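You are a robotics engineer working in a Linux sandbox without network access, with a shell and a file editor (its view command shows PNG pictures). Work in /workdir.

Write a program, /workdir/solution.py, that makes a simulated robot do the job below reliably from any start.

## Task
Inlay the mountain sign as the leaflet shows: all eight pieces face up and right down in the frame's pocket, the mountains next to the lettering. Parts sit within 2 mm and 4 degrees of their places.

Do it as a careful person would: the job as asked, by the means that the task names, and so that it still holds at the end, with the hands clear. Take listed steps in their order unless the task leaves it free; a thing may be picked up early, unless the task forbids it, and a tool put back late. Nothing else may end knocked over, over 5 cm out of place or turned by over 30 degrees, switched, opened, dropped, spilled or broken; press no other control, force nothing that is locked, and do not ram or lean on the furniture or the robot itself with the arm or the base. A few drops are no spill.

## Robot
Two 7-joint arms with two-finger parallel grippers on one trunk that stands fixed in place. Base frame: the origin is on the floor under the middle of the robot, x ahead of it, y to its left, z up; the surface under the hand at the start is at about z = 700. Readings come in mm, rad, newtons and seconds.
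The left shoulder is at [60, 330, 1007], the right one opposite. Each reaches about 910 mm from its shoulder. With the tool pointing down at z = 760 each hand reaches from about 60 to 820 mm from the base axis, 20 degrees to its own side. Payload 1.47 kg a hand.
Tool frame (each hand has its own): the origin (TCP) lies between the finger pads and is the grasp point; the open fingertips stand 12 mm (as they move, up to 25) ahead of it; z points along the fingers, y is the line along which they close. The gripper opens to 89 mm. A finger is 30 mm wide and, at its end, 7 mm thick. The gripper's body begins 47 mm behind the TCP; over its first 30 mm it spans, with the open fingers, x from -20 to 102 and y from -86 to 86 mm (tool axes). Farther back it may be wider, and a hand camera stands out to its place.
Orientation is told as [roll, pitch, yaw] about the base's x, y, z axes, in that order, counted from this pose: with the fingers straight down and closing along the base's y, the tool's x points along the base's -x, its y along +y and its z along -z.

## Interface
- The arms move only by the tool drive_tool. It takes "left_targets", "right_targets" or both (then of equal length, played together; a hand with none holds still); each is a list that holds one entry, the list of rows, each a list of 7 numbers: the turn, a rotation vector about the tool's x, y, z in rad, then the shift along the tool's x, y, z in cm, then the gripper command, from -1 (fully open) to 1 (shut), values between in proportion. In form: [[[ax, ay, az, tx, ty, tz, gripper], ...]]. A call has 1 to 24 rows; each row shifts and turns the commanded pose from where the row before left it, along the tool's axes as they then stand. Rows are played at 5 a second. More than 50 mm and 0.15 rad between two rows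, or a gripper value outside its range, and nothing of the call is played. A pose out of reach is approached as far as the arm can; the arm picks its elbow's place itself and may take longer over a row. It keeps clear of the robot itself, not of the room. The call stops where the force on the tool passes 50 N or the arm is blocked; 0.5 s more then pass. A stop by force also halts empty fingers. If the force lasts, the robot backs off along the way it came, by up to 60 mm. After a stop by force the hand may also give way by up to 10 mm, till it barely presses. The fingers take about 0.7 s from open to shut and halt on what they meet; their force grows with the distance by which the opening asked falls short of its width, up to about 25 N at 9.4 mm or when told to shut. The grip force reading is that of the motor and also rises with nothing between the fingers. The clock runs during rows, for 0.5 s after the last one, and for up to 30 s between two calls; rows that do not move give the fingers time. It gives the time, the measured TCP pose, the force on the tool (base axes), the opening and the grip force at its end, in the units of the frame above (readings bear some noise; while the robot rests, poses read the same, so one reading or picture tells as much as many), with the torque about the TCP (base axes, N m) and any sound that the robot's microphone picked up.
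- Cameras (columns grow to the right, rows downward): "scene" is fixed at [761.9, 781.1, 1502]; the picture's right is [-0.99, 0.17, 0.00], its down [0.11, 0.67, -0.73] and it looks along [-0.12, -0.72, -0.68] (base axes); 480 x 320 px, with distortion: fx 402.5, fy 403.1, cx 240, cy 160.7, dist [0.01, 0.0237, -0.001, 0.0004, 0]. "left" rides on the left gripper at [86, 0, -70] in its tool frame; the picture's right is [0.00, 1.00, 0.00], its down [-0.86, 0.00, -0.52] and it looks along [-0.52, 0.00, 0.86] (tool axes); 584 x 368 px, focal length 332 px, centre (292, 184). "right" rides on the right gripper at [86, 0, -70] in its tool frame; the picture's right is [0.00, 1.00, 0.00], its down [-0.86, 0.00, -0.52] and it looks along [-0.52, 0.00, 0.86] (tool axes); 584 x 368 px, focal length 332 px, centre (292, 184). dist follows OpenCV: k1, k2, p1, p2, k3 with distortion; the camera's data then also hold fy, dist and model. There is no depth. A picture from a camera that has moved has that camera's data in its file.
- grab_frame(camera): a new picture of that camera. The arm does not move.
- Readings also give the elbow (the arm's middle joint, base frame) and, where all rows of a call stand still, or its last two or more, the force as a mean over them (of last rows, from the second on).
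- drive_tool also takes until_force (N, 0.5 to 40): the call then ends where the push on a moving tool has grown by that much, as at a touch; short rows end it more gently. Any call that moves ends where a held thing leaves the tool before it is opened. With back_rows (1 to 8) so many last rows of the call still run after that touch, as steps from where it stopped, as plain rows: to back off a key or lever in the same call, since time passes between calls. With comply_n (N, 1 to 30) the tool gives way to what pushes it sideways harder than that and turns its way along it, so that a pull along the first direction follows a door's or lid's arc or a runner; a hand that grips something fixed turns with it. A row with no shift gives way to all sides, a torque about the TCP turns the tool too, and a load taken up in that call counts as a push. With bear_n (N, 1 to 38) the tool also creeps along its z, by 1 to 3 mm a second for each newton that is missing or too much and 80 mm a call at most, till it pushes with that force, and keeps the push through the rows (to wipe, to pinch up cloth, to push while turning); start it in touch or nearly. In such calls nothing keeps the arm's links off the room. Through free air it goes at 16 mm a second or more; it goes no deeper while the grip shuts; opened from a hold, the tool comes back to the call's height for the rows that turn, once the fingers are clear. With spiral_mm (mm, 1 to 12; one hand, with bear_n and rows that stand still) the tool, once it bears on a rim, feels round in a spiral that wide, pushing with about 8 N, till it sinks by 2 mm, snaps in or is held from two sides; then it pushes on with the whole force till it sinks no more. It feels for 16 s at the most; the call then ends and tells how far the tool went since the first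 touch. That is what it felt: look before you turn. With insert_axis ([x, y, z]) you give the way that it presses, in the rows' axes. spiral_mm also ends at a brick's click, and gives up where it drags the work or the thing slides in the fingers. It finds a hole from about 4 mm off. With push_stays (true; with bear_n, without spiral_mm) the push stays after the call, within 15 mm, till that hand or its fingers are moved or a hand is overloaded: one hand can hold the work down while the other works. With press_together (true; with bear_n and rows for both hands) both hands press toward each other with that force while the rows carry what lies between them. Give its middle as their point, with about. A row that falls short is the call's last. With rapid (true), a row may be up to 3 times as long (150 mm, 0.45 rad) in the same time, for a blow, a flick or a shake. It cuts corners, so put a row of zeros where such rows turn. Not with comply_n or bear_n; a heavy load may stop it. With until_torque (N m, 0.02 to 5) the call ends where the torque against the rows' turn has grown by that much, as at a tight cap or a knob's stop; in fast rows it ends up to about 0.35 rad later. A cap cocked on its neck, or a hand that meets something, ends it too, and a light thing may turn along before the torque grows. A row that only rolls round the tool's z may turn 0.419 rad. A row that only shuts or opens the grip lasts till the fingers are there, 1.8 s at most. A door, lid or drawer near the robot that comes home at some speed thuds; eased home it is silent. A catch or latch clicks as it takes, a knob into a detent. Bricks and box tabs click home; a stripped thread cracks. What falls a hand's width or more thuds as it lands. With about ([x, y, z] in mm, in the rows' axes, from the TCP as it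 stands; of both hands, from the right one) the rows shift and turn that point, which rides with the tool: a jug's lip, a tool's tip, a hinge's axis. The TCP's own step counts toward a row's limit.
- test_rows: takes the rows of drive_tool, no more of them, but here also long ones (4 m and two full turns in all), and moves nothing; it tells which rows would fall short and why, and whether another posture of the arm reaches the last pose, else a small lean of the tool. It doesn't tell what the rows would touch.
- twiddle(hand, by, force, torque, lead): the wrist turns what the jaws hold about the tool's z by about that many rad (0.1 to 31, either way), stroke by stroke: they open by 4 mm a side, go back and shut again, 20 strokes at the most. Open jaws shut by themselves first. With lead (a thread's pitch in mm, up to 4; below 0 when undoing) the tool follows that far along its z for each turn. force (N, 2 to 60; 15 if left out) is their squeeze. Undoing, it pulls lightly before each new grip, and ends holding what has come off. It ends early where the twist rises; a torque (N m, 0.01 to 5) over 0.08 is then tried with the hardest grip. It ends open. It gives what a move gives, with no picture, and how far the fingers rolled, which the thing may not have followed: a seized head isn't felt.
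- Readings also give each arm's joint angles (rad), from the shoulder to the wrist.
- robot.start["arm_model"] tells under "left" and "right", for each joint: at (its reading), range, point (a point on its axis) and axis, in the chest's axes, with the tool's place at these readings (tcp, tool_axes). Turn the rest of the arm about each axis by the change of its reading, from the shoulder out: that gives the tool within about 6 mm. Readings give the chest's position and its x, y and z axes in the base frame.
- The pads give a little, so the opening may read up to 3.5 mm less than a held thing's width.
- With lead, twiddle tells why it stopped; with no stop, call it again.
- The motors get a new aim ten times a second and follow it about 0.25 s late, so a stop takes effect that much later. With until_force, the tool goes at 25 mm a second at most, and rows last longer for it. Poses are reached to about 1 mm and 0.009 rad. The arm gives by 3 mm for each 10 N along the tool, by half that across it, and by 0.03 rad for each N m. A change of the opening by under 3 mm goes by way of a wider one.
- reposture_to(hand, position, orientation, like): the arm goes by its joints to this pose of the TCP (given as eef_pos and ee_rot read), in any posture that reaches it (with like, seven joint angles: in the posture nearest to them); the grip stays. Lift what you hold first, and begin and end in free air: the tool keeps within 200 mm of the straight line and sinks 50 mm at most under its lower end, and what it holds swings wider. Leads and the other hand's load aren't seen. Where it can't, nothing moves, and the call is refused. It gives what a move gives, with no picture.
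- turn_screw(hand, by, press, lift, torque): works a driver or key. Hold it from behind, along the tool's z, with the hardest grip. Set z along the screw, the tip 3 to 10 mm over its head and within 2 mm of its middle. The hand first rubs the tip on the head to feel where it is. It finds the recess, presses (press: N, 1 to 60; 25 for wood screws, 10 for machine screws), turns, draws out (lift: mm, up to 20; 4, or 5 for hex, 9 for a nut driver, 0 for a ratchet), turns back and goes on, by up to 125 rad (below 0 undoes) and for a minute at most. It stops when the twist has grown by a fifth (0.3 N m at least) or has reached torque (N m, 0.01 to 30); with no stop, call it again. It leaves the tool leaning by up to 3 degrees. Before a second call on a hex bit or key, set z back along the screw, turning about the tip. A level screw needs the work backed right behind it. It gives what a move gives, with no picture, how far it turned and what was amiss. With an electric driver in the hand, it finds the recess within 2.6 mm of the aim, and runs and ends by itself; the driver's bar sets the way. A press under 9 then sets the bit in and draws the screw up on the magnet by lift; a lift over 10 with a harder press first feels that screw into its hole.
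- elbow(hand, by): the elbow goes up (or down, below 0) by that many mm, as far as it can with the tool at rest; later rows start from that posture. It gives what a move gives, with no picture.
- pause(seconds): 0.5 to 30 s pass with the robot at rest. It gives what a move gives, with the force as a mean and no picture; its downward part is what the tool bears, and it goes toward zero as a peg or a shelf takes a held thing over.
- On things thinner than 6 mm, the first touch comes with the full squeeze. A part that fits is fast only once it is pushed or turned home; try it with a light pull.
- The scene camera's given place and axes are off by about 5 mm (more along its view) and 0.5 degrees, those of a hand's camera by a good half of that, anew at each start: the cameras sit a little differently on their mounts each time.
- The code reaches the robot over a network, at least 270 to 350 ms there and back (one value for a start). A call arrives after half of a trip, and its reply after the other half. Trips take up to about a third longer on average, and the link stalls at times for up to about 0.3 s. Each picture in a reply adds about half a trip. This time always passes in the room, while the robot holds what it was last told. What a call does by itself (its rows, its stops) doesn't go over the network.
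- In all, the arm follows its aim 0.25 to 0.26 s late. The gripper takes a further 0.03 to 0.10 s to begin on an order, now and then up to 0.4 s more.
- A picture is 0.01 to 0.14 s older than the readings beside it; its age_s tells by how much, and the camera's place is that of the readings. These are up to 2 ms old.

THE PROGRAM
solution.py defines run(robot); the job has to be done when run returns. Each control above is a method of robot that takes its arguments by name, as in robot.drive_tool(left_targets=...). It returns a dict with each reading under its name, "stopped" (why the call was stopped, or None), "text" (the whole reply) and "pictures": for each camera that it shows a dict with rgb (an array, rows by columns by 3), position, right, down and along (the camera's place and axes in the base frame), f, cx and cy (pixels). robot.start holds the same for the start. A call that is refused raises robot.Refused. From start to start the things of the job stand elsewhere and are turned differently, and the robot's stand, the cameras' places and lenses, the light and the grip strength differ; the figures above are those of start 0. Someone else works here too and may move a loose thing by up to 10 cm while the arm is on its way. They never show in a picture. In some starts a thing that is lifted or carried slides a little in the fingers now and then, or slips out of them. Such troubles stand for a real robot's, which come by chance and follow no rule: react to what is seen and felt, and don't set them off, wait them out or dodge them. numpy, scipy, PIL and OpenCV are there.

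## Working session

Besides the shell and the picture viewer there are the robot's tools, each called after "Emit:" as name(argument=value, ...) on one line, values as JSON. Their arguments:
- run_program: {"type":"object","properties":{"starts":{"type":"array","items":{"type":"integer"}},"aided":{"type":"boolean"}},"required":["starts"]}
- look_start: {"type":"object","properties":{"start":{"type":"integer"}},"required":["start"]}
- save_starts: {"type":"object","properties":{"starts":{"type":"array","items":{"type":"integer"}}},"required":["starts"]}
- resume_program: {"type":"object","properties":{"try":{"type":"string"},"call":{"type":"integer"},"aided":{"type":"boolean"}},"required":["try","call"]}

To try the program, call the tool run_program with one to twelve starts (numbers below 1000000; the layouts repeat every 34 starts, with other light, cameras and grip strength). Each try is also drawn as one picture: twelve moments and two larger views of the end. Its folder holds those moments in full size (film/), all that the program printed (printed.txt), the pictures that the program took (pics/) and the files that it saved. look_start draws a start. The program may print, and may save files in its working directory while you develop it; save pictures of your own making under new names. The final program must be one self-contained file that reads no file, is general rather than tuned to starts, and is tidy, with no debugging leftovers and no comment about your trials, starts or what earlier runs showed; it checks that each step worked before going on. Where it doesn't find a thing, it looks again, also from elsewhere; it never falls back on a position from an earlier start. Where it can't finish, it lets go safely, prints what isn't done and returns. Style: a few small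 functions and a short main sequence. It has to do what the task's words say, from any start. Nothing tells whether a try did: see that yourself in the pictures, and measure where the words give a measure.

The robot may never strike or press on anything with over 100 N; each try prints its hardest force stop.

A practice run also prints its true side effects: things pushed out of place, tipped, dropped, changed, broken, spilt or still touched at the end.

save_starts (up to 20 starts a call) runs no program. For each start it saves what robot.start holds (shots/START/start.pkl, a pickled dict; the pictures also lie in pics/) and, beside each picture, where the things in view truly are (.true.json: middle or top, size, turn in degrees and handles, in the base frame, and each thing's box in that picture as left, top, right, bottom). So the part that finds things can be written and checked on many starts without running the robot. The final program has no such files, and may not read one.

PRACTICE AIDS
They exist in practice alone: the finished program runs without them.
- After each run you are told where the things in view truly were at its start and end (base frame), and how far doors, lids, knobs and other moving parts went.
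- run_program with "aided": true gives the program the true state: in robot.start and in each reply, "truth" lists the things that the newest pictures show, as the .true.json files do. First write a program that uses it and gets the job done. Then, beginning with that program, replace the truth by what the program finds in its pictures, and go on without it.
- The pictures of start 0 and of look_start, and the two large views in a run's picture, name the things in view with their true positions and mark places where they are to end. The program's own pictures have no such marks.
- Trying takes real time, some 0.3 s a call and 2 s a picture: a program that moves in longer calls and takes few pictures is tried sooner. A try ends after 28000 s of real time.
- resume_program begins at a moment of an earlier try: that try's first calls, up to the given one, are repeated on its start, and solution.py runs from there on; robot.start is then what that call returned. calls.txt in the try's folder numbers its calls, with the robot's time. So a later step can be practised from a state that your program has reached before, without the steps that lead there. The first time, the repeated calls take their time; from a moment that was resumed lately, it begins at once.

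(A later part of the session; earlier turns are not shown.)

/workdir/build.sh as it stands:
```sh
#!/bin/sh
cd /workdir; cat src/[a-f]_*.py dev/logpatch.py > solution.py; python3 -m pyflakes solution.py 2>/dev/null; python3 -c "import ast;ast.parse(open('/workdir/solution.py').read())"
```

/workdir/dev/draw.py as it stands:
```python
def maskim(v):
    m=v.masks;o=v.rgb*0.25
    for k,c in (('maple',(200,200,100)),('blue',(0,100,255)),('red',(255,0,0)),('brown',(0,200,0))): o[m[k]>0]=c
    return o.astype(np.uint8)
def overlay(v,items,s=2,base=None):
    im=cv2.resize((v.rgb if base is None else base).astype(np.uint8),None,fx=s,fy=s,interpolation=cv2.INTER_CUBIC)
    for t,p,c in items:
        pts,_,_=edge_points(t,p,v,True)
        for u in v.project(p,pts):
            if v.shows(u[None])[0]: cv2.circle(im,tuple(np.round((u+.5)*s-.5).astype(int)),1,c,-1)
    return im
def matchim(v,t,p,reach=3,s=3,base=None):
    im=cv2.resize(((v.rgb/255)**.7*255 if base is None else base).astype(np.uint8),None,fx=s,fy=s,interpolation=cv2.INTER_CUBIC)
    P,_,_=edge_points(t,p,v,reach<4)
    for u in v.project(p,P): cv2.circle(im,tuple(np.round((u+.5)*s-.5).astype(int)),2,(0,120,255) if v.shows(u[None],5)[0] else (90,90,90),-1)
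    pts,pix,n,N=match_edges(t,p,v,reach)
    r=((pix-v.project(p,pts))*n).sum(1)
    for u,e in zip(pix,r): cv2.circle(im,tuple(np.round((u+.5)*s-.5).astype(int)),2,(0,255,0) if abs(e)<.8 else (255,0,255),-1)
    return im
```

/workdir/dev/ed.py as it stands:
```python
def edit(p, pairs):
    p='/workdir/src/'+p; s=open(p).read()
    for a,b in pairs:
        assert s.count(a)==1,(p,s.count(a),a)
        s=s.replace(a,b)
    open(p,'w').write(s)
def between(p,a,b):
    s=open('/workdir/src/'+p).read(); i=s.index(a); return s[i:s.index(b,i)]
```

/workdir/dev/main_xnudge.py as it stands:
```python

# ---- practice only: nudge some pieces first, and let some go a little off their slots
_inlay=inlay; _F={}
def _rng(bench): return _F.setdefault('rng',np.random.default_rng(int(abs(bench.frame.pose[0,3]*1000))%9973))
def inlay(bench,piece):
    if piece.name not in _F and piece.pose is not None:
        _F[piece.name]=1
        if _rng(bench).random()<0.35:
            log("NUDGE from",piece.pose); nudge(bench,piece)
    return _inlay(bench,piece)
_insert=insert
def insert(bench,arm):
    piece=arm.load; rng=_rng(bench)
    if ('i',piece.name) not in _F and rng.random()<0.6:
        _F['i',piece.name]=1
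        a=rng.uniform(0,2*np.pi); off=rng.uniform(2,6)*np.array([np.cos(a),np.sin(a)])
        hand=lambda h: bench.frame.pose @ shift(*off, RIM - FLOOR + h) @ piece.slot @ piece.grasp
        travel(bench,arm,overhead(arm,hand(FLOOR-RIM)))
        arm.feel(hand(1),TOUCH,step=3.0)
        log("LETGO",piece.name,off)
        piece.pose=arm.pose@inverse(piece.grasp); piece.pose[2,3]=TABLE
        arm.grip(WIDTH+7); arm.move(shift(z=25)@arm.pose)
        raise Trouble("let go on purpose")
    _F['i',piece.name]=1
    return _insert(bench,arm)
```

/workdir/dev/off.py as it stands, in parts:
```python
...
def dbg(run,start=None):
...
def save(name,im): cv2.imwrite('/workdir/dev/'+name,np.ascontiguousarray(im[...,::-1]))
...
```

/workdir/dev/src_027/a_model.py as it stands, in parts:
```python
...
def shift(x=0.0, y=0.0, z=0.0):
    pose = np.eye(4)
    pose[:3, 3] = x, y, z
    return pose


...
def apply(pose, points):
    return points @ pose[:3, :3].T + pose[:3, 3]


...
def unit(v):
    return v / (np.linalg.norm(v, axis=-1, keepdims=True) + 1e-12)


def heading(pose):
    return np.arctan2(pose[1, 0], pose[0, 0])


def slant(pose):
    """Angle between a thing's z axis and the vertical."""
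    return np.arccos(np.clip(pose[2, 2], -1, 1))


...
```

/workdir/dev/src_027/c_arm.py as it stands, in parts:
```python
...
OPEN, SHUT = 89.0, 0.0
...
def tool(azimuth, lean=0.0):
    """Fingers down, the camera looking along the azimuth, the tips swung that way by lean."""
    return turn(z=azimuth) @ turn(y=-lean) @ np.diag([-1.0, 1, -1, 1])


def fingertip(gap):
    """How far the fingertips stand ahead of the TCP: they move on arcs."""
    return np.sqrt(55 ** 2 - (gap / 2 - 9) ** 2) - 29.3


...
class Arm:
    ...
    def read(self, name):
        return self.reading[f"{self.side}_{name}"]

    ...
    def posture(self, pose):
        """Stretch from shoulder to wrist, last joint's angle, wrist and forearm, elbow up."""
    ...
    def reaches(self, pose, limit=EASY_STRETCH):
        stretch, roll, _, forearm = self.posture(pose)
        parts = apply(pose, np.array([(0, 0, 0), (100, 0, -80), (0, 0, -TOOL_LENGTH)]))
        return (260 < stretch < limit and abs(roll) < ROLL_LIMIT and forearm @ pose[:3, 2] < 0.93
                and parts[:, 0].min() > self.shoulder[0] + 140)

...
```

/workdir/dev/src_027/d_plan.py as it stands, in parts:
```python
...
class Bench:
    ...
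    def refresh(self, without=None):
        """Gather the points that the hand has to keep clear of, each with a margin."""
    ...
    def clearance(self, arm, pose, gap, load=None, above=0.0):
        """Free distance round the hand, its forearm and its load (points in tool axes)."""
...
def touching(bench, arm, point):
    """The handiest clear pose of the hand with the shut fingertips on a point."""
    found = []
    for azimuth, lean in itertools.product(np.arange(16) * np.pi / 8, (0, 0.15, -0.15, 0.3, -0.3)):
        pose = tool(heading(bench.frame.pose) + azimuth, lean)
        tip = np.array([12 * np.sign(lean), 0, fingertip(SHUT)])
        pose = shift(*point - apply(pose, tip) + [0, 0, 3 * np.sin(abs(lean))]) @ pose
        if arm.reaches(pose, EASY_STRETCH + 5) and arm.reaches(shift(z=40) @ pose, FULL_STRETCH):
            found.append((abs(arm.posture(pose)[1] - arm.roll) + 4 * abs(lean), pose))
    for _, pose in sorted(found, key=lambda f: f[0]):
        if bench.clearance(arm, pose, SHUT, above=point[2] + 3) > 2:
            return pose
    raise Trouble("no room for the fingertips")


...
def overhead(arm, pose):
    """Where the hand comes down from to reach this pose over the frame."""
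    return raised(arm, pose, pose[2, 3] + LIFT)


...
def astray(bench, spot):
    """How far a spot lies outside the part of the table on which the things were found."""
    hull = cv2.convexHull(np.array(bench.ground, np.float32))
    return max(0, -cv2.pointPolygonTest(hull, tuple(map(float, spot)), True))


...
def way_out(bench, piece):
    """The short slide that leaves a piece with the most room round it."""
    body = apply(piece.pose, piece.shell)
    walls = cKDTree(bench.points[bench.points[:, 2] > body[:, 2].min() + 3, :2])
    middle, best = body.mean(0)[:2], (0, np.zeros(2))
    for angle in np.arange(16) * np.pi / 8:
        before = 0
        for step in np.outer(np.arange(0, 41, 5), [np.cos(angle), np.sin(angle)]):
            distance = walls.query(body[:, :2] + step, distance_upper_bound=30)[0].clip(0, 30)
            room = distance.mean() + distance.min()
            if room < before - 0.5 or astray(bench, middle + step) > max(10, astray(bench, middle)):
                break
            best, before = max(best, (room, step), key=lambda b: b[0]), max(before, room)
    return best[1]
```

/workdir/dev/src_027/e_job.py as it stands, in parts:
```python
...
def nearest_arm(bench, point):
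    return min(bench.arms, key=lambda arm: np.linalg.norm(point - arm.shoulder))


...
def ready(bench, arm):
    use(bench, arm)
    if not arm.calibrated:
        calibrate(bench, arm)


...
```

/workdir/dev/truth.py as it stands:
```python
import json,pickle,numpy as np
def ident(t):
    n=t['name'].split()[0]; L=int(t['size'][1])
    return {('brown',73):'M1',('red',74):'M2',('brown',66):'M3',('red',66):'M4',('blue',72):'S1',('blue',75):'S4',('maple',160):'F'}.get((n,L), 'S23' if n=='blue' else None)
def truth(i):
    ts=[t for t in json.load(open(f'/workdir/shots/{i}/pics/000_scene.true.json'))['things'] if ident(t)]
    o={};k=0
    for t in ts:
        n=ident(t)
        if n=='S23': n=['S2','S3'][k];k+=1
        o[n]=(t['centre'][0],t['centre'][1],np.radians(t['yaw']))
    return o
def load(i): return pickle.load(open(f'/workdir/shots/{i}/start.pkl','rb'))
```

```bash
cd /workdir && python3 - <<'E'
exec(open('dev/ed.py').read())
edit('d_plan.py',[
("""    for azimuth, lean in itertools.product(np.arange(16) * np.pi / 8, (0, 0.15, -0.15, 0.3, -0.3)):
""","""    for azimuth, lean in itertools.product(np.arange(16) * np.pi / 8, np.arange(-5, 6) * 0.15):
"""),
("""            found.append((abs(arm.posture(pose)[1] - arm.roll) + 4 * abs(lean), pose))
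    for _, pose in sorted(found, key=lambda f: f[0]):
        if bench.clearance(arm, pose, SHUT, above=point[2] + 3) > 2:
""","""            effort = abs(arm.posture(pose)[1] - arm.roll) + 4 * abs(lean) + 9 * (abs(lean) > 0.4)
            found.append((effort, pose))
    for _, pose in sorted(found, key=lambda f: f[0]):
        if all(bench.clearance(arm, p, SHUT, above=point[2] + 3) > 2 for p in (pose, overhead(arm, pose))):
"""),
("""    \"\"\"The short slide that leaves a piece with the most room round it.\"\"\"
""","""    \"\"\"A short slide that frees a piece: up what it leans on, or to where it has the most room.\"\"\"
    if 0.08 < slant(piece.pose) < 0.8:
        return -16 * unit(piece.pose[:2, 2])
"""),
("""    middle, best = body.mean(0)[:2], (0, np.zeros(2))
""","""    middle, best = body.mean(0)[:2], (-np.inf, np.zeros(2))
"""),
("""        before = 0
""","""        before = -np.inf
"""),
("""            room = distance.mean() + distance.min()
""","""            room = distance.mean() + distance.min() - astray(bench, middle + step)
"""),
])
E
cat > dev/t23.py <<'E'
exec(open('/workdir/dev/off.py').read())
b,V,d=dbg('028_start35')
piece=b.pieces[3]
for p in b.pieces[:3]: p.inlaid=True
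arm=b.active=b.arms[1]
b.refresh(without=piece)
body = apply(piece.pose, piece.shell); middle = body.mean(0); middle[2]=724
print(way_out(b,piece))
rows=[]
for azimuth, lean in itertools.product(np.arange(16) * np.pi / 8, np.arange(-6, 7) * 0.15):
    pose = tool(heading(b.frame.pose) + azimuth, lean)
    tip = np.array([12 * np.sign(lean), 0, fingertip(SHUT)])
    pose = shift(*middle - apply(pose, tip) + [0, 0, 3 * np.sin(abs(lean))]) @ pose
    s,r,_,f=arm.posture(pose)
    if s<650: rows.append((np.degrees(heading(b.frame.pose) + azimuth),lean,s,r,f@pose[:3,2],arm.reaches(pose,635),arm.reaches(shift(z=40)@pose,642),b.clearance(arm,pose,SHUT,above=727),b.clearance(arm,overhead(arm,pose),SHUT,above=727)))
for r in rows: print(np.array(r,float))
print(touching(b,arm,middle))
E
python3 dev/t23.py
```

```text
[-40.   0.]
[-140.88   -0.9   597.01   -1.62    0.91    1.      1.      6.18    4.37]
[-140.88   -0.75  606.43   -1.3     0.91    1.      1.      4.91   -2.9 ]
[-140.88   -0.6   621.35   -1.02    0.86    1.      1.     -2.23  -11.07]
[-140.88   -0.45  642.51   -0.76    0.71    0.      1.     -7.37  -20.63]
[-118.38   -0.9   637.18   -1.73    0.64    0.      1.      3.13   10.55]
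[-118.38   -0.75  643.2    -1.52    0.63    0.      1.      1.39   -5.72]
[-28.38   0.6  631.48  -1.98   0.78   1.     1.   -16.29 -10.47]
[-28.38   0.75 618.11  -1.7    0.84   1.     1.   -14.11   0.29]
[-28.38   0.9  609.4   -1.43   0.83   1.     1.    -5.2   -3.83]
[ -5.88   0.45 633.    -2.71   0.81   1.     1.   -18.21  -9.63]
[ -5.88   0.6  608.81  -2.5    0.94   0.     1.    -0.     2.4 ]
[ -5.88   0.75 588.86  -2.43   0.98   0.     0.     8.06   9.94]
[ -5.88   0.9  578.75  -2.09   0.96   0.     0.    -5.2   16.13]
[ 16.62   0.45 630.01   2.94   0.84   0.     0.    -4.42   1.76]
[ 16.62   0.6  604.18   2.81   0.96   0.     0.    12.34   9.87]
[ 16.62   0.75 584.73   3.04   0.99   0.     0.     5.01  21.59]
[ 16.62   0.9  573.17   2.71   0.96   0.     0.   -10.79  15.06]
[ 39.12   0.45 642.51   2.38   0.71   0.     1.     4.75   8.97]
[ 39.12   0.6  621.35   2.12   0.86   1.     1.    -4.18  18.97]
[ 39.12   0.75 606.43   1.84   0.91   1.     1.    -8.52   5.12]
[ 39.12   0.9  597.01   1.52   0.91   1.     1.    -8.72  -4.72]
[ 61.62   0.75 643.2    1.62   0.63   0.     1.   -20.89  -4.88]
[ 61.62   0.9  637.18   1.42   0.64   0.     1.   -21.61 -16.91]
[151.62  -0.9  609.4    1.72   0.83   1.     1.    -5.13  -3.83]
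[151.62  -0.75 618.11   1.44   0.84   1.     1.   -14.11  -2.66]
[151.62  -0.6  631.48   1.17   0.78   1.     1.   -16.29 -10.47]
[174.12  -0.9  578.75   1.05   0.96   0.     0.     7.51   7.51]
[174.12  -0.75 588.86   0.71   0.98   0.     0.     7.51  -0.04]
[174.12  -0.6  608.81   0.64   0.94   0.     1.    -0.    -4.1 ]
[174.12  -0.45 633.     0.44   0.81   1.     1.   -18.21  -9.63]
[196.62  -0.9  573.17  -0.44   0.96   0.     0.    13.03   4.83]
[196.62  -0.75 584.73  -0.11   0.99   0.     0.     6.42  -0.04]
[196.62  -0.6  604.18  -0.33   0.96   0.     0.     2.08  -7.57]
[196.62  -0.45 630.01  -0.21   0.84   1.     1.    -4.42 -15.95]Traceback (most recent call last):
  File "/workdir/dev/t23.py", line 17, in <module>
    print(touching(b,arm,middle))
          ~~~~~~~~^^^^^^^^^^^^^^
  File "<string>", line 1034, in touching
Trouble: no room for the fingertips
```

```bash
cd /workdir && python3 - <<'E'
exec(open('dev/ed.py').read())
edit('d_plan.py',[
("np.arange(16) * np.pi / 8, np.arange(-5, 6) * 0.15):","np.arange(48) * np.pi / 24, np.arange(-6, 7) * 0.15):"),
("""            effort = abs(arm.posture(pose)[1] - arm.roll) + 4 * abs(lean) + 9 * (abs(lean) > 0.4)
            found.append((effort, pose))
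""","""            effort = abs(arm.posture(pose)[1] - arm.roll) + 4 * abs(lean) + 9 * (abs(lean) > 0.4)
            found.append((effort, pose))
"""),
("""        if all(bench.clearance(arm, p, SHUT, above=point[2] + 3) > 2 for p in (pose, overhead(arm, pose))):
""","""        if all(bench.clearance(arm, shift(z=z) @ pose, SHUT, above=point[2] + 3) > 2 for z in (0, 20)):
"""),
])
edit('f_work.py',[
("""    body = apply(piece.pose, piece.shell)
    middle = body.mean(0)
    middle[2] = body[np.hypot(*(body - middle)[:, :2].T) < 12, 2].max()
    arm = nearest_arm(bench, middle)
    ready(bench, arm)
    bench.refresh(without=piece)
    step = way_out(bench, piece)
""","""    arm = nearest_arm(bench, piece.pose[:3, 3])
    ready(bench, arm)
    bench.refresh(without=piece)
    body, step = apply(piece.pose, piece.shell), way_out(bench, piece)
    middle = body.mean(0) + np.r_[6 * unit(step), 0]
    middle[2] = body[np.hypot(*(body - middle)[:, :2].T) < 12, 2].max()
"""),
])
E
cat > dev/t23.py <<'E'
exec(open('/workdir/dev/off.py').read())
b,V,d=dbg('028_start35')
piece=b.pieces[3]
for p in b.pieces[:3]: p.inlaid=True
arm=b.active=b.arms[1]
b.refresh(without=piece)
body, step = apply(piece.pose, piece.shell), way_out(b, piece)
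middle = body.mean(0) + np.r_[6 * unit(step), 0]; middle[2]=724
t=time.time(); p=touching(b,arm,middle); print(step,p,arm.posture(p),time.time()-t,b.clearance(arm,p,SHUT,above=727))
for k in range(0,41,10): print([b.clearance(arm,shift(*step*k/40,z)@p,SHUT,above=727) for z in (0,16,33)])
t=time.time(); touching(b,arm,b.frame.pose[:3,3]+[0,0,40]); print(time.time()-t)
E
python3 dev/t23.py
```

```text
[-40.   0.] [[   0.36    0.81    0.46  837.48]
 [   0.5    -0.59    0.63 -206.72]
 [   0.78    0.     -0.62  751.26]
 [   0.      0.      0.      1.  ]] (np.float64(616.1917099584222), np.float64(-1.7682299124458205), array([ 669.32, -312.06,  916.23]), array([ 0.79,  0.02, -0.61])) 0.17951679229736328 4.291030092679917
[np.float64(4.291030092679917), np.float64(12.523362469334787), np.float64(12.411954762671455)]
[np.float64(6.662456784020996), np.float64(14.806268247918979), np.float64(18.255446102983136)]
[np.float64(8.873751744791248), np.float64(18.516969084592965), np.float64(24.106317019582928)]
[np.float64(10.542023888848183), np.float64(21.001389422545596), np.float64(29.84424291102271)]
[np.float64(12.75754378082722), np.float64(24.896008764335306), 30.0]
0.2292788028717041
```

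```bash
cd /workdir && cat > dev/t24.py <<'E'
exec(open('/workdir/dev/off.py').read())
b,V,d=dbg('028_start37')
v=V[-1]
m=np.dstack([v.masks['red'],v.masks['brown'],v.masks['blue']])*255
save('x.png',np.hstack([v.rgb,m]).astype(np.uint8))
print(v.arm.white)
E
python3 dev/t24.py
```

```text
[165. 161. 150.]
```

View /workdir/dev/x.png

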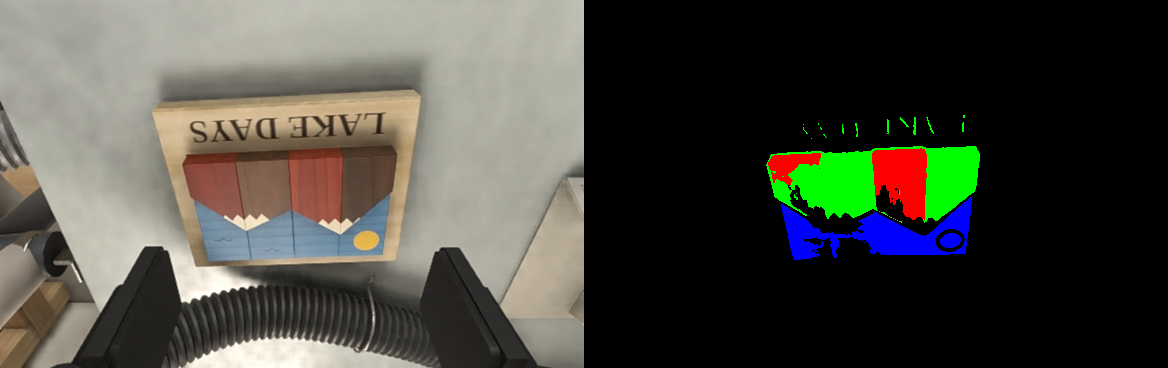

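```bash
cd /workdir && ./build.sh; cat dev/main_xnudge.py >> solution.py
```

```text
(no output)
```

Emit:
run_program(starts=[35,41,43,46])

```text
start 35: the program ran to its end; ended at 1469 s after 696 calls; force stops 0; side effects: none; picture: runs/029_start35/film.png
truly, at the start (base frame, mm): maple sign frame middle [629.0, -247.0, 710.0], turned -141.0 degrees; brown mountain piece middle [466.0, -295.0, 712.0], turned -123.0 degrees; blue sky piece middle [381.0, -212.0, 709.0], turned -10.0 degrees; red mountain piece middle [617.0, 7.0, 712.0], turned -157.0 degrees; blue sky piece middle [682.0, 80.0, 709.0], turned -112.0 degrees; brown mountain piece middle [473.0, -147.0, 712.0], turned -146.0 degrees; blue sky piece middle [710.0, -91.0, 709.0], turned -165.0 degrees; red mountain piece middle [806.0, -189.0, 712.0], turned -145.0 degrees; blue sky piece middle [550.0, -36.0, 709.0], turned -150.0 degrees; cast cap lifter middle [780.0, 41.0, 711.0], turned -121.0 degrees; cast cap lifter middle [872.0, 104.0, 711.0], turned -133.0 degrees; cast cap lifter middle [935.0, 196.0, 711.0], turned -145.0 degrees; leaflet middle [997.0, -3.0, 833.0], turned -134.0 degrees
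truly, at the end (base frame, mm): maple sign frame middle [629.0, -247.0, 710.0], turned -141.0 degrees; brown mountain piece middle [672.0, -204.0, 725.0], turned -141.0 degrees; blue sky piece middle [692.0, -228.0, 722.0], turned -141.0 degrees; red mountain piece middle [641.0, -229.0, 725.0], turned -141.0 degrees; blue sky piece middle [665.0, -258.0, 722.0], turned -141.0 degrees; brown mountain piece middle [607.0, -251.0, 725.0], turned -141.0 degrees; blue sky piece middle [635.0, -284.0, 722.0], turned -141.0 degrees; red mountain piece middle [576.0, -276.0, 725.0], turned -141.0 degrees; blue sky piece middle [599.0, -303.0, 722.0], turned -141.0 degrees
truly, parts that move: sanding disc turns from 0 (shut) to 360 (open) degrees: 0 at the start, 0 to 0 on the way, 0 at the end
[668 1412s] located blue sky piece 4 2.94 0.79 <549.0 -48.2 699.5 yaw -156.3 tilt -0.0,0.0> <-125.2 -237.8 -13.0 yaw -15.3 tilt -0.0,0.0>
[668 1412s] PLAN blue sky piece 4 right 0.03 39.70 57.70 <-2.1 9.5 36.6 az 90.0 z 0.00,0.00> None
[670 1422s]   at right <554.3 -55.1 795.4 az -66.4 z -0.01,0.00> stretch 492 roll -1.48/-1.44
[671 1422s]   track blue sky piece 4 [0.97] <-0.1 -0.4 0.0 yaw -0.1 tilt 0.0,0.0>
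[673 1426s]   track blue sky piece 4 [0.90] <0.1 0.4 0.0 yaw 0.1 tilt -0.0,0.0>
[674 1428s]   gentle 1.90 4.30
[675 1430s] gripped 39.60 39.70 <0.1 -0.1 -0.1 yaw 0.1 tilt 0.2,-0.1> [-0.80 0.50 -0.20]
[677 1432s]   watch blue sky piece 4 0.80 <0.1 1.3 0.1 yaw -0.0 tilt -0.0,0.4>
[678 1437s]   at right <607.4 -323.6 780.9 az -51.1 z -0.00,0.00> stretch 473 roll -2.24/-2.21
[679 1437s]   watch blue sky piece 4 0.68 <-0.7 -0.6 0.0 yaw -0.1 tilt 0.0,0.8>
[679 1437s]   slid? 0.89 2.99 <-0.3 -0.2 -0.5 yaw -0.2 tilt -0.1,2.4>
[679 1437s]   track frame [0.97] <-0.8 -0.3 0.0 yaw -0.0 tilt -0.0,-0.0>
[683 1442s]   watch blue sky piece 4 0.37 <0.1 -0.1 0.0 yaw -0.0 tilt -0.0,0.3>
[683 1442s]   slid? 0.36 38.56 <0.3 8.4 -4.5 yaw -0.1 tilt -0.1,-7.7>
[683 1442s]   track frame [1.00] <0.3 -0.0 0.0 yaw 0.0 tilt 0.0,0.0>
[685 1448s] aimed <-1.0 -0.7 1.8 yaw -0.1 tilt -0.0,-0.0> 3.17 [-0.90 -1.10 -0.20] False
[686 1450s] entered <-1.6 -0.7 -1.3 yaw 0.0 tilt -0.1,-0.0> 0.07 [0.40 -0.70 1.40] False
[687 1451s] rested <-1.5 -0.8 -1.3 yaw 0.0 tilt -0.1,-0.0> 0.07 [0.40 0.20 1.80] False
[691 1458s] touched -0.22 [-1.00 0.50 0.20] stopped in row 11 (right hand): the force on the tool changed by as mu
[695 1464s] frame [0.79 0.79 0.00 -0.08] <629.2 -246.9 699.5 yaw -140.9 tilt -0.0,-0.0>
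[695 1464s] inspect brown mountain piece 1 0.68 0.90 <-0.2 -0.4 0.0 yaw -0.7 tilt -0.0,-0.0>
[695 1464s] inspect red mountain piece 2 0.61 0.90 <-0.8 -0.6 -0.0 yaw -0.3 tilt 0.0,-0.0>
[695 1464s] inspect brown mountain piece 3 0.77 0.89 <-1.1 -0.9 0.0 yaw -0.2 tilt 0.0,-0.0>
[695 1464s] inspect red mountain piece 4 0.61 0.87 <-0.6 -0.5 -0.0 yaw 0.0 tilt 0.0,-0.0>
[695 1464s] inspect blue sky piece 1 0.73 0.71 <-0.8 -1.1 -0.0 yaw 0.1 tilt 0.0,-0.0>
[695 1464s] inspect blue sky piece 2 0.77 0.78 <-1.2 3.7 0.0 yaw -2.1 tilt 0.0,0.0>
[695 1464s] inspect blue sky piece 3 0.76 0.84 <0.0 3.2 0.0 yaw -0.3 tilt 0.0,-0.0>
[695 1464s] inspect blue sky piece 4 0.72 0.83 <-0.9 0.6 -0.0 yaw -0.1 tilt -0.0,-0.0>
[696 1468s]   at right <310.4 -348.3 1040.9 az -69.8 z -0.00,-0.00> stretch 331 roll -1.99/-1.98

start 41: the program ran to its end; ended at 1099 s after 534 calls; force stops 0; side effects: none; picture: runs/029_start41/film.png
truly, at the start (base frame, mm): maple sign frame middle [631.0, -83.0, 710.0], turned -124.0 degrees; brown mountain piece middle [550.0, -231.0, 712.0], turned -130.0 degrees; blue sky piece middle [387.0, -62.0, 709.0], turned -136.0 degrees; red mountain piece middle [614.0, 134.0, 712.0], turned -154.0 degrees; blue sky piece middle [661.0, 201.0, 709.0], turned -127.0 degrees; brown mountain piece middle [466.0, -24.0, 712.0], turned -135.0 degrees; blue sky piece middle [708.0, 99.0, 709.0], turned -125.0 degrees; red mountain piece middle [777.0, 30.0, 712.0], turned -122.0 degrees; blue sky piece middle [547.0, 62.0, 709.0], turned -160.0 degrees; cast cap lifter middle [780.0, 182.0, 711.0], turned -121.0 degrees
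truly, at the end (base frame, mm): maple sign frame middle [631.0, -83.0, 710.0], turned -124.0 degrees; brown mountain piece middle [660.0, -30.0, 725.0], turned -125.0 degrees; blue sky piece middle [686.0, -47.0, 722.0], turned -125.0 degrees; red mountain piece middle [637.0, -62.0, 725.0], turned -125.0 degrees; blue sky piece middle [670.0, -85.0, 722.0], turned -125.0 degrees; brown mountain piece middle [612.0, -93.0, 725.0], turned -125.0 degrees; blue sky piece middle [647.0, -117.0, 722.0], turned -125.0 degrees; red mountain piece middle [589.0, -126.0, 725.0], turned -125.0 degrees; blue sky piece middle [616.0, -146.0, 722.0], turned -124.0 degrees
alse
[495 1029s] rested <-0.4 -0.8 -2.0 yaw -0.2 tilt 0.5,-0.0> 0.20 [0.00 0.50 1.60] False
[499 1036s] touched -0.31 [-0.20 0.70 -0.10] stopped in row 12 (left hand): the force on the tool changed by as muc
[501 1044s]   at left <312.4 345.0 1041.2 az 180.0 z -0.00,-0.00> stretch 332 roll 0.06/-0.23
[502 1045s] PLAN blue sky piece 4 right 0.40 39.70 57.70 <-2.1 9.5 36.6 az 90.0 z 0.00,0.00> None
[504 1050s]   at right <554.1 44.7 795.9 az -69.7 z 0.00,0.00> stretch 545 roll -1.28/-1.10
[505 1050s]   track blue sky piece 4 [0.97] <-0.2 0.1 0.0 yaw -0.3 tilt 0.0,0.0>
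[507 1054s]   track blue sky piece 4 [0.97] <0.2 -0.0 0.0 yaw 0.2 tilt 0.0,0.0>
[511 1059s]   gentle 1.70 6.00
[512 1061s] gripped 39.40 39.70 <0.2 0.2 0.6 yaw 0.3 tilt -0.0,-0.0> [-0.70 -0.20 0.80]
[514 1063s]   watch blue sky piece 4 0.90 <-0.0 0.3 0.0 yaw -0.0 tilt 0.0,0.2>
[515 1067s]   at right <630.4 -162.8 779.2 az -34.9 z -0.00,0.00> stretch 519 roll -2.25/-2.02
[517 1068s]   watch blue sky piece 4 0.82 <-0.1 -0.2 0.1 yaw 0.0 tilt -0.0,0.4>
[517 1068s]   track frame [0.96] <-0.2 0.7 0.0 yaw -0.3 tilt 0.0,0.0>
[521 1074s]   watch blue sky piece 4 0.90 <0.0 0.0 0.1 yaw 0.0 tilt -0.0,-0.1>
[521 1074s]   track frame [1.00] <0.2 -0.2 -0.0 yaw -0.0 tilt -0.0,-0.0>
[523 1078s] aimed <-0.5 -0.6 1.6 yaw 0.1 tilt 0.2,-0.0> 2.58 [0.20 0.20 0.20] False
[524 1080s] entered <-0.9 -0.9 -1.0 yaw 0.2 tilt 0.2,0.1> 0.01 [-1.60 -2.40 2.90] False
[525 1081s] rested <-0.9 -0.9 -1.0 yaw 0.2 tilt 0.2,0.1> 0.01 [-1.40 -1.90 4.10] False
[529 1089s] touched -0.19 [0.00 -0.10 0.90] stopped in row 12 (right hand): the force on the tool changed by as mu
[533 1094s] frame [0.77 0.77] <630.9 -82.9 699.5 yaw -124.6 tilt 0.0,-0.0>
[533 1094s] inspect brown mountain piece 1 0.91 0.90 <-0.9 -0.9 -0.0 yaw 0.9 tilt -0.0,-0.0>
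[533 1094s] inspect red mountain piece 2 0.91 0.90 <-0.5 -0.3 -0.0 yaw -0.1 tilt -0.0,0.0>
[533 1094s] inspect brown mountain piece 3 0.67 0.89 <-0.9 -0.6 0.0 yaw 0.2 tilt -0.0,0.0>
[533 1094s] inspect red mountain piece 4 0.77 0.89 <-1.4 -0.2 0.0 yaw 0.7 tilt 0.0,-0.0>
[533 1094s] inspect blue sky piece 1 0.70 0.75 <-1.7 -0.1 -0.0 yaw -2.7 tilt -0.0,-0.0>
[533 1094s] inspect blue sky piece 2 0.75 0.84 <-0.3 2.8 0.0 yaw 0.8 tilt 0.0,-0.0>
[533 1094s] inspect blue sky piece 3 0.76 0.82 <0.5 -0.3 -0.0 yaw -0.2 tilt 0.0,-0.0>
[533 1094s] inspect blue sky piece 4 0.76 0.78 <-0.0 -1.0 0.0 yaw 0.5 tilt 0.0,-0.0>
[534 1099s]   at right <308.0 -342.4 1040.3 az -90.4 z -0.00,0.00> stretch 329 roll -1.61/-1.65

start 43: the program ran to its end; ended at 942 s after 455 calls; force stops 5, the hardest at 50 N; side effects: none; picture: runs/029_start43/film.png
truly, at the start (base frame, mm): maple sign frame middle [627.0, -25.0, 710.0], turned -145.0 degrees; brown mountain piece middle [458.0, -79.0, 712.0], turned -127.0 degrees; blue sky piece middle [387.0, 15.0, 709.0], turned -143.0 degrees; red mountain piece middle [617.0, 215.0, 712.0], turned -133.0 degrees; blue sky piece middle [678.0, 284.0, 709.0], turned -119.0 degrees; brown mountain piece middle [468.0, 82.0, 712.0], turned -125.0 degrees; blue sky piece middle [702.0, 166.0, 709.0], turned -148.0 degrees; red mountain piece middle [789.0, 73.0, 712.0], turned -104.0 degrees; blue sky piece middle [563.0, 161.0, 709.0], turned -134.0 degrees; cast cap lifter middle [780.0, 253.0, 711.0], turned -121.0 degrees
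truly, at the end (base frame, mm): maple sign frame middle [627.0, -25.0, 710.0], turned -145.0 degrees; brown mountain piece middle [673.0, 15.0, 725.0], turned -145.0 degrees; blue sky piece middle [387.0, 15.0, 709.0], turned -143.0 degrees; red mountain piece middle [641.0, -9.0, 725.0], turned -145.0 degrees; blue sky piece middle [679.0, 285.0, 709.0], turned -117.0 degrees; brown mountain piece middle [662.0, 205.0, 712.0], turned -148.0 degrees; blue sky piece middle [702.0, 166.0, 709.0], turned -148.0 degrees; red mountain piece middle [628.0, 183.0, 712.0], turned -148.0 degrees; blue sky piece middle [686.0, 241.0, 709.0], turned -148.0 degrees
 -162.8 -13.0 yaw -2.9 tilt 0.0,-0.0>
[424 861s] found blue sky piece 3 0.94 <705.5 162.8 699.2 yaw -147.6 tilt -0.0,0.0>
[424 861s] found blue sky piece 2 0.92 <682.5 279.5 699.2 yaw -118.4 tilt -0.0,0.0>
[424 861s] PLAN red mountain piece 4 left 0.51 39.70 57.70 <2.5 -8.7 44.5 az -90.0 z 0.00,-0.14> None
[426 881s]   at left <590.7 169.9 802.7 az 122.0 z -0.07,0.12> stretch 508 roll 0.62/0.59
[427 881s]   track red mountain piece 4 [0.93] <-0.3 0.1 0.0 yaw 1.3 tilt -0.0,-0.0>
[429 886s]   track red mountain piece 4 [0.89] <-0.0 -0.8 0.0 yaw -0.2 tilt -0.0,-0.0>
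[433 891s]   gentle 1.30 4.00
  STOP stopped in row 2 (left hand): the held thing left the tool; the commanded pose is now the measured one
[434 893s] gripped 0.10 39.70 <0.9 -1.3 -6.1 yaw 0.3 tilt -1.5,0.7> [-0.50 -0.30 0.50]
Looking again: the fingers missed the red mountain piece 4.
[438 901s]   at left <548.3 -102.5 959.8 az 45.0 z -0.01,0.00> stretch 611 roll 1.63/1.51
[439 901s] frame [0.87 0.00 0.00] <627.1 -24.8 699.2 yaw -145.1 tilt -0.0,0.0>
[441 906s]   at left <602.8 150.8 905.2 az 119.7 z 0.11,-0.17> stretch 478 roll 0.89/0.84
[444 911s]   at left <532.9 112.3 884.4 az 45.0 z 0.10,0.10> stretch 450 roll 1.77/1.69
[448 914s]     rank 2.74 0.84 <626.2 190.8 699.2 yaw -147.7 tilt 0.0,-0.0>
[448 914s]     rank 2.74 0.84 <626.2 190.8 699.2 yaw -147.7 tilt 0.0,-0.0>
[448 914s]     rank 2.74 0.84 <626.2 190.8 699.2 yaw -147.7 tilt 0.0,-0.0>
[448 914s]     rank 2.74 0.84 <626.2 190.8 699.2 yaw -147.7 tilt 0.0,-0.0>
[448 914s] located red mountain piece 4 2.74 0.84 <626.2 190.8 699.2 yaw -147.7 tilt 0.0,-0.0> <-180.3 -159.3 -13.0 yaw -2.6 tilt 0.0,-0.0>
[448 914s] found blue sky piece 3 0.93 <705.6 163.0 699.2 yaw -147.6 tilt -0.0,0.0>
[448 914s] PLAN red mountain piece 4 left 0.00 39.70 51.70 <2.5 -9.2 42.6 az -90.0 z 0.00,0.00> None
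[450 929s]   at left <619.4 195.6 801.2 az 122.0 z 0.01,0.00> stretch 500 roll 0.77/0.78
[451 929s]   track red mountain piece 4 [0.94] <0.0 -0.3 0.0 yaw -0.0 tilt 0.0,-0.0>
[453 935s] met <1.0 0.1 -4.5 yaw -0.2 tilt 0.1,0.0> [-0.20 0.10 2.50]
Looking again: the fingers met something beside the red mountain piece 4.
Giving up: too many tries.
[455 942s]   at left <309.5 348.1 1038.1 az 139.9 z -0.00,-0.01> stretch 328 roll 0.78/0.70
Not done: the red mountain piece 4 is not inlaid.
Not done: the blue sky piece 1 is not inlaid.
Not done: the blue sky piece 2 is not inlaid.
Not done: the blue sky piece 3 is not inlaid.
Not done: the blue sky piece 4 is not inlaid.

start 46: the program ran to its end; ended at 1056 s after 525 calls; force stops 0; side effects: none; picture: runs/029_start46/film.png
truly, at the start (base frame, mm): maple sign frame middle [630.0, -165.0, 710.0], turned -129.0 degrees; brown mountain piece middle [475.0, -225.0, 712.0], turned -147.0 degrees; blue sky piece middle [412.0, -136.0, 709.0], turned -154.0 degrees; red mountain piece middle [649.0, 62.0, 712.0], turned -132.0 degrees; blue sky piece middle [711.0, 170.0, 709.0], turned -122.0 degrees; brown mountain piece middle [492.0, -56.0, 712.0], turned -143.0 degrees; blue sky piece middle [735.0, -21.0, 709.0], turned -62.0 degrees; red mountain piece middle [820.0, -119.0, 712.0], turned -104.0 degrees; blue sky piece middle [561.0, -10.0, 709.0], turned -177.0 degrees
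truly, at the end (base frame, mm): maple sign frame middle [629.0, -164.0, 710.0], turned -129.0 degrees; brown mountain piece middle [662.0, -113.0, 725.0], turned -129.0 degrees; blue sky piece middle [686.0, -133.0, 722.0], turned -129.0 degrees; red mountain piece middle [637.0, -144.0, 725.0], turned -129.0 degrees; blue sky piece middle [667.0, -168.0, 722.0], turned -129.0 degrees; brown mountain piece middle [609.0, -172.0, 725.0], turned -129.0 degrees; blue sky piece middle [642.0, -199.0, 722.0], turned -129.0 degrees; red mountain piece middle [583.0, -203.0, 725.0], turned -129.0 degrees; blue sky piece middle [610.0, -224.0, 722.0], turned -129.0 degrees
truly, parts that move: sanding disc turns from 0 (shut) to 360 (open) degrees: 0 at the start, 0 to 0 on the way, 0 at the end
   slid? 0.72 2.47 <-0.0 -2.2 -1.4 yaw 0.0 tilt -0.0,-2.2>
[488 988s]   at right <619.0 66.1 767.4 az 140.6 z -0.10,0.08> stretch 619 roll 1.20/1.18
[490 994s] laid <0.2 -0.1 0.3 yaw -0.0 tilt 0.3,0.1>
[492 998s] PLAN blue sky piece 4 right 0.00 39.70 57.70 <-2.1 9.5 36.6 az 90.0 z 0.00,0.00> None
[495 1005s]   at right <619.4 64.8 795.3 az -39.3 z -0.00,0.01> stretch 609 roll -1.85/-1.67
[496 1005s]   track blue sky piece 4 [0.97] <1.0 -0.2 0.0 yaw -0.3 tilt -0.0,0.0>
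[498 1010s]   track blue sky piece 4 [0.95] <-0.2 0.4 0.0 yaw 0.2 tilt -0.0,-0.0>
[502 1015s]   gentle 2.00 4.70
[503 1017s] gripped 39.70 39.70 <0.6 -0.2 -0.4 yaw 0.4 tilt 0.1,0.0> [1.10 -0.30 -1.20]
[505 1019s]   watch blue sky piece 4 0.84 <0.6 -0.5 0.0 yaw 0.0 tilt -0.0,0.0>
[506 1024s]   at right <621.9 -243.4 782.6 az -39.3 z 0.00,-0.00> stretch 493 roll -2.30/-2.07
[508 1025s]   watch blue sky piece 4 0.92 <-0.1 -0.1 0.1 yaw -0.0 tilt -0.0,-0.1>
[508 1025s]   track frame [0.90] <0.4 -0.5 0.0 yaw 0.0 tilt 0.0,0.0>
[512 1030s]   watch blue sky piece 4 0.89 <0.1 -0.2 0.0 yaw -0.0 tilt 0.0,0.7>
[512 1030s]   track frame [0.96] <-0.2 0.2 0.0 yaw 0.0 tilt 0.0,0.0>
[514 1034s] aimed <-0.7 -0.7 2.1 yaw 0.2 tilt -0.2,0.2> 4.27 [0.30 -1.60 -0.30] False
[515 1036s] entered <-1.0 -1.1 -2.0 yaw 0.2 tilt -0.2,0.3> 0.19 [-1.60 -3.30 2.90] False
[516 1038s] rested <-1.0 -1.1 -2.0 yaw 0.2 tilt -0.2,0.3> 0.19 [-2.10 -3.10 2.60] False
[520 1046s] touched 0.11 [-0.10 -0.40 1.40] stopped in row 11 (right hand): the force on the tool changed by as mu
[523 1051s]   at right <580.9 -112.7 883.7 az -45.0 z 0.00,-0.00> stretch 503 roll -1.96/-1.86
[524 1051s] frame [0.75 0.00] <628.7 -163.7 699.3 yaw -129.2 tilt -0.0,-0.0>
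[524 1051s] inspect brown mountain piece 1 0.56 0.90 <-0.3 -0.2 -0.0 yaw -0.2 tilt -0.0,-0.0>
[524 1051s] inspect red mountain piece 2 0.84 0.91 <-0.4 0.0 -0.0 yaw -0.0 tilt 0.0,-0.0>
[524 1051s] inspect brown mountain piece 3 0.66 0.90 <-0.7 -0.4 0.0 yaw 0.0 tilt 0.0,0.0>
[524 1051s] inspect red mountain piece 4 0.77 0.89 <-1.1 -0.2 0.0 yaw 0.7 tilt 0.0,-0.0>
[524 1051s] inspect blue sky piece 1 0.62 0.82 <-0.3 -0.5 -0.0 yaw 0.4 tilt -0.0,-0.0>
[524 1051s] inspect blue sky piece 2 0.70 0.81 <-0.3 0.1 0.0 yaw 0.3 tilt 0.0,-0.0>
[524 1051s] inspect blue sky piece 3 0.81 0.82 <-0.1 -0.4 -0.0 yaw -0.1 tilt 0.0,-0.0>
[524 1051s] inspect blue sky piece 4 0.95 0.82 <-1.0 -0.6 0.0 yaw 0.3 tilt 0.0,0.0>
[525 1056s]   at right <310.0 -345.9 1040.2 az -79.7 z -0.00,-0.00> stretch 330 roll -1.81/-1.84
```

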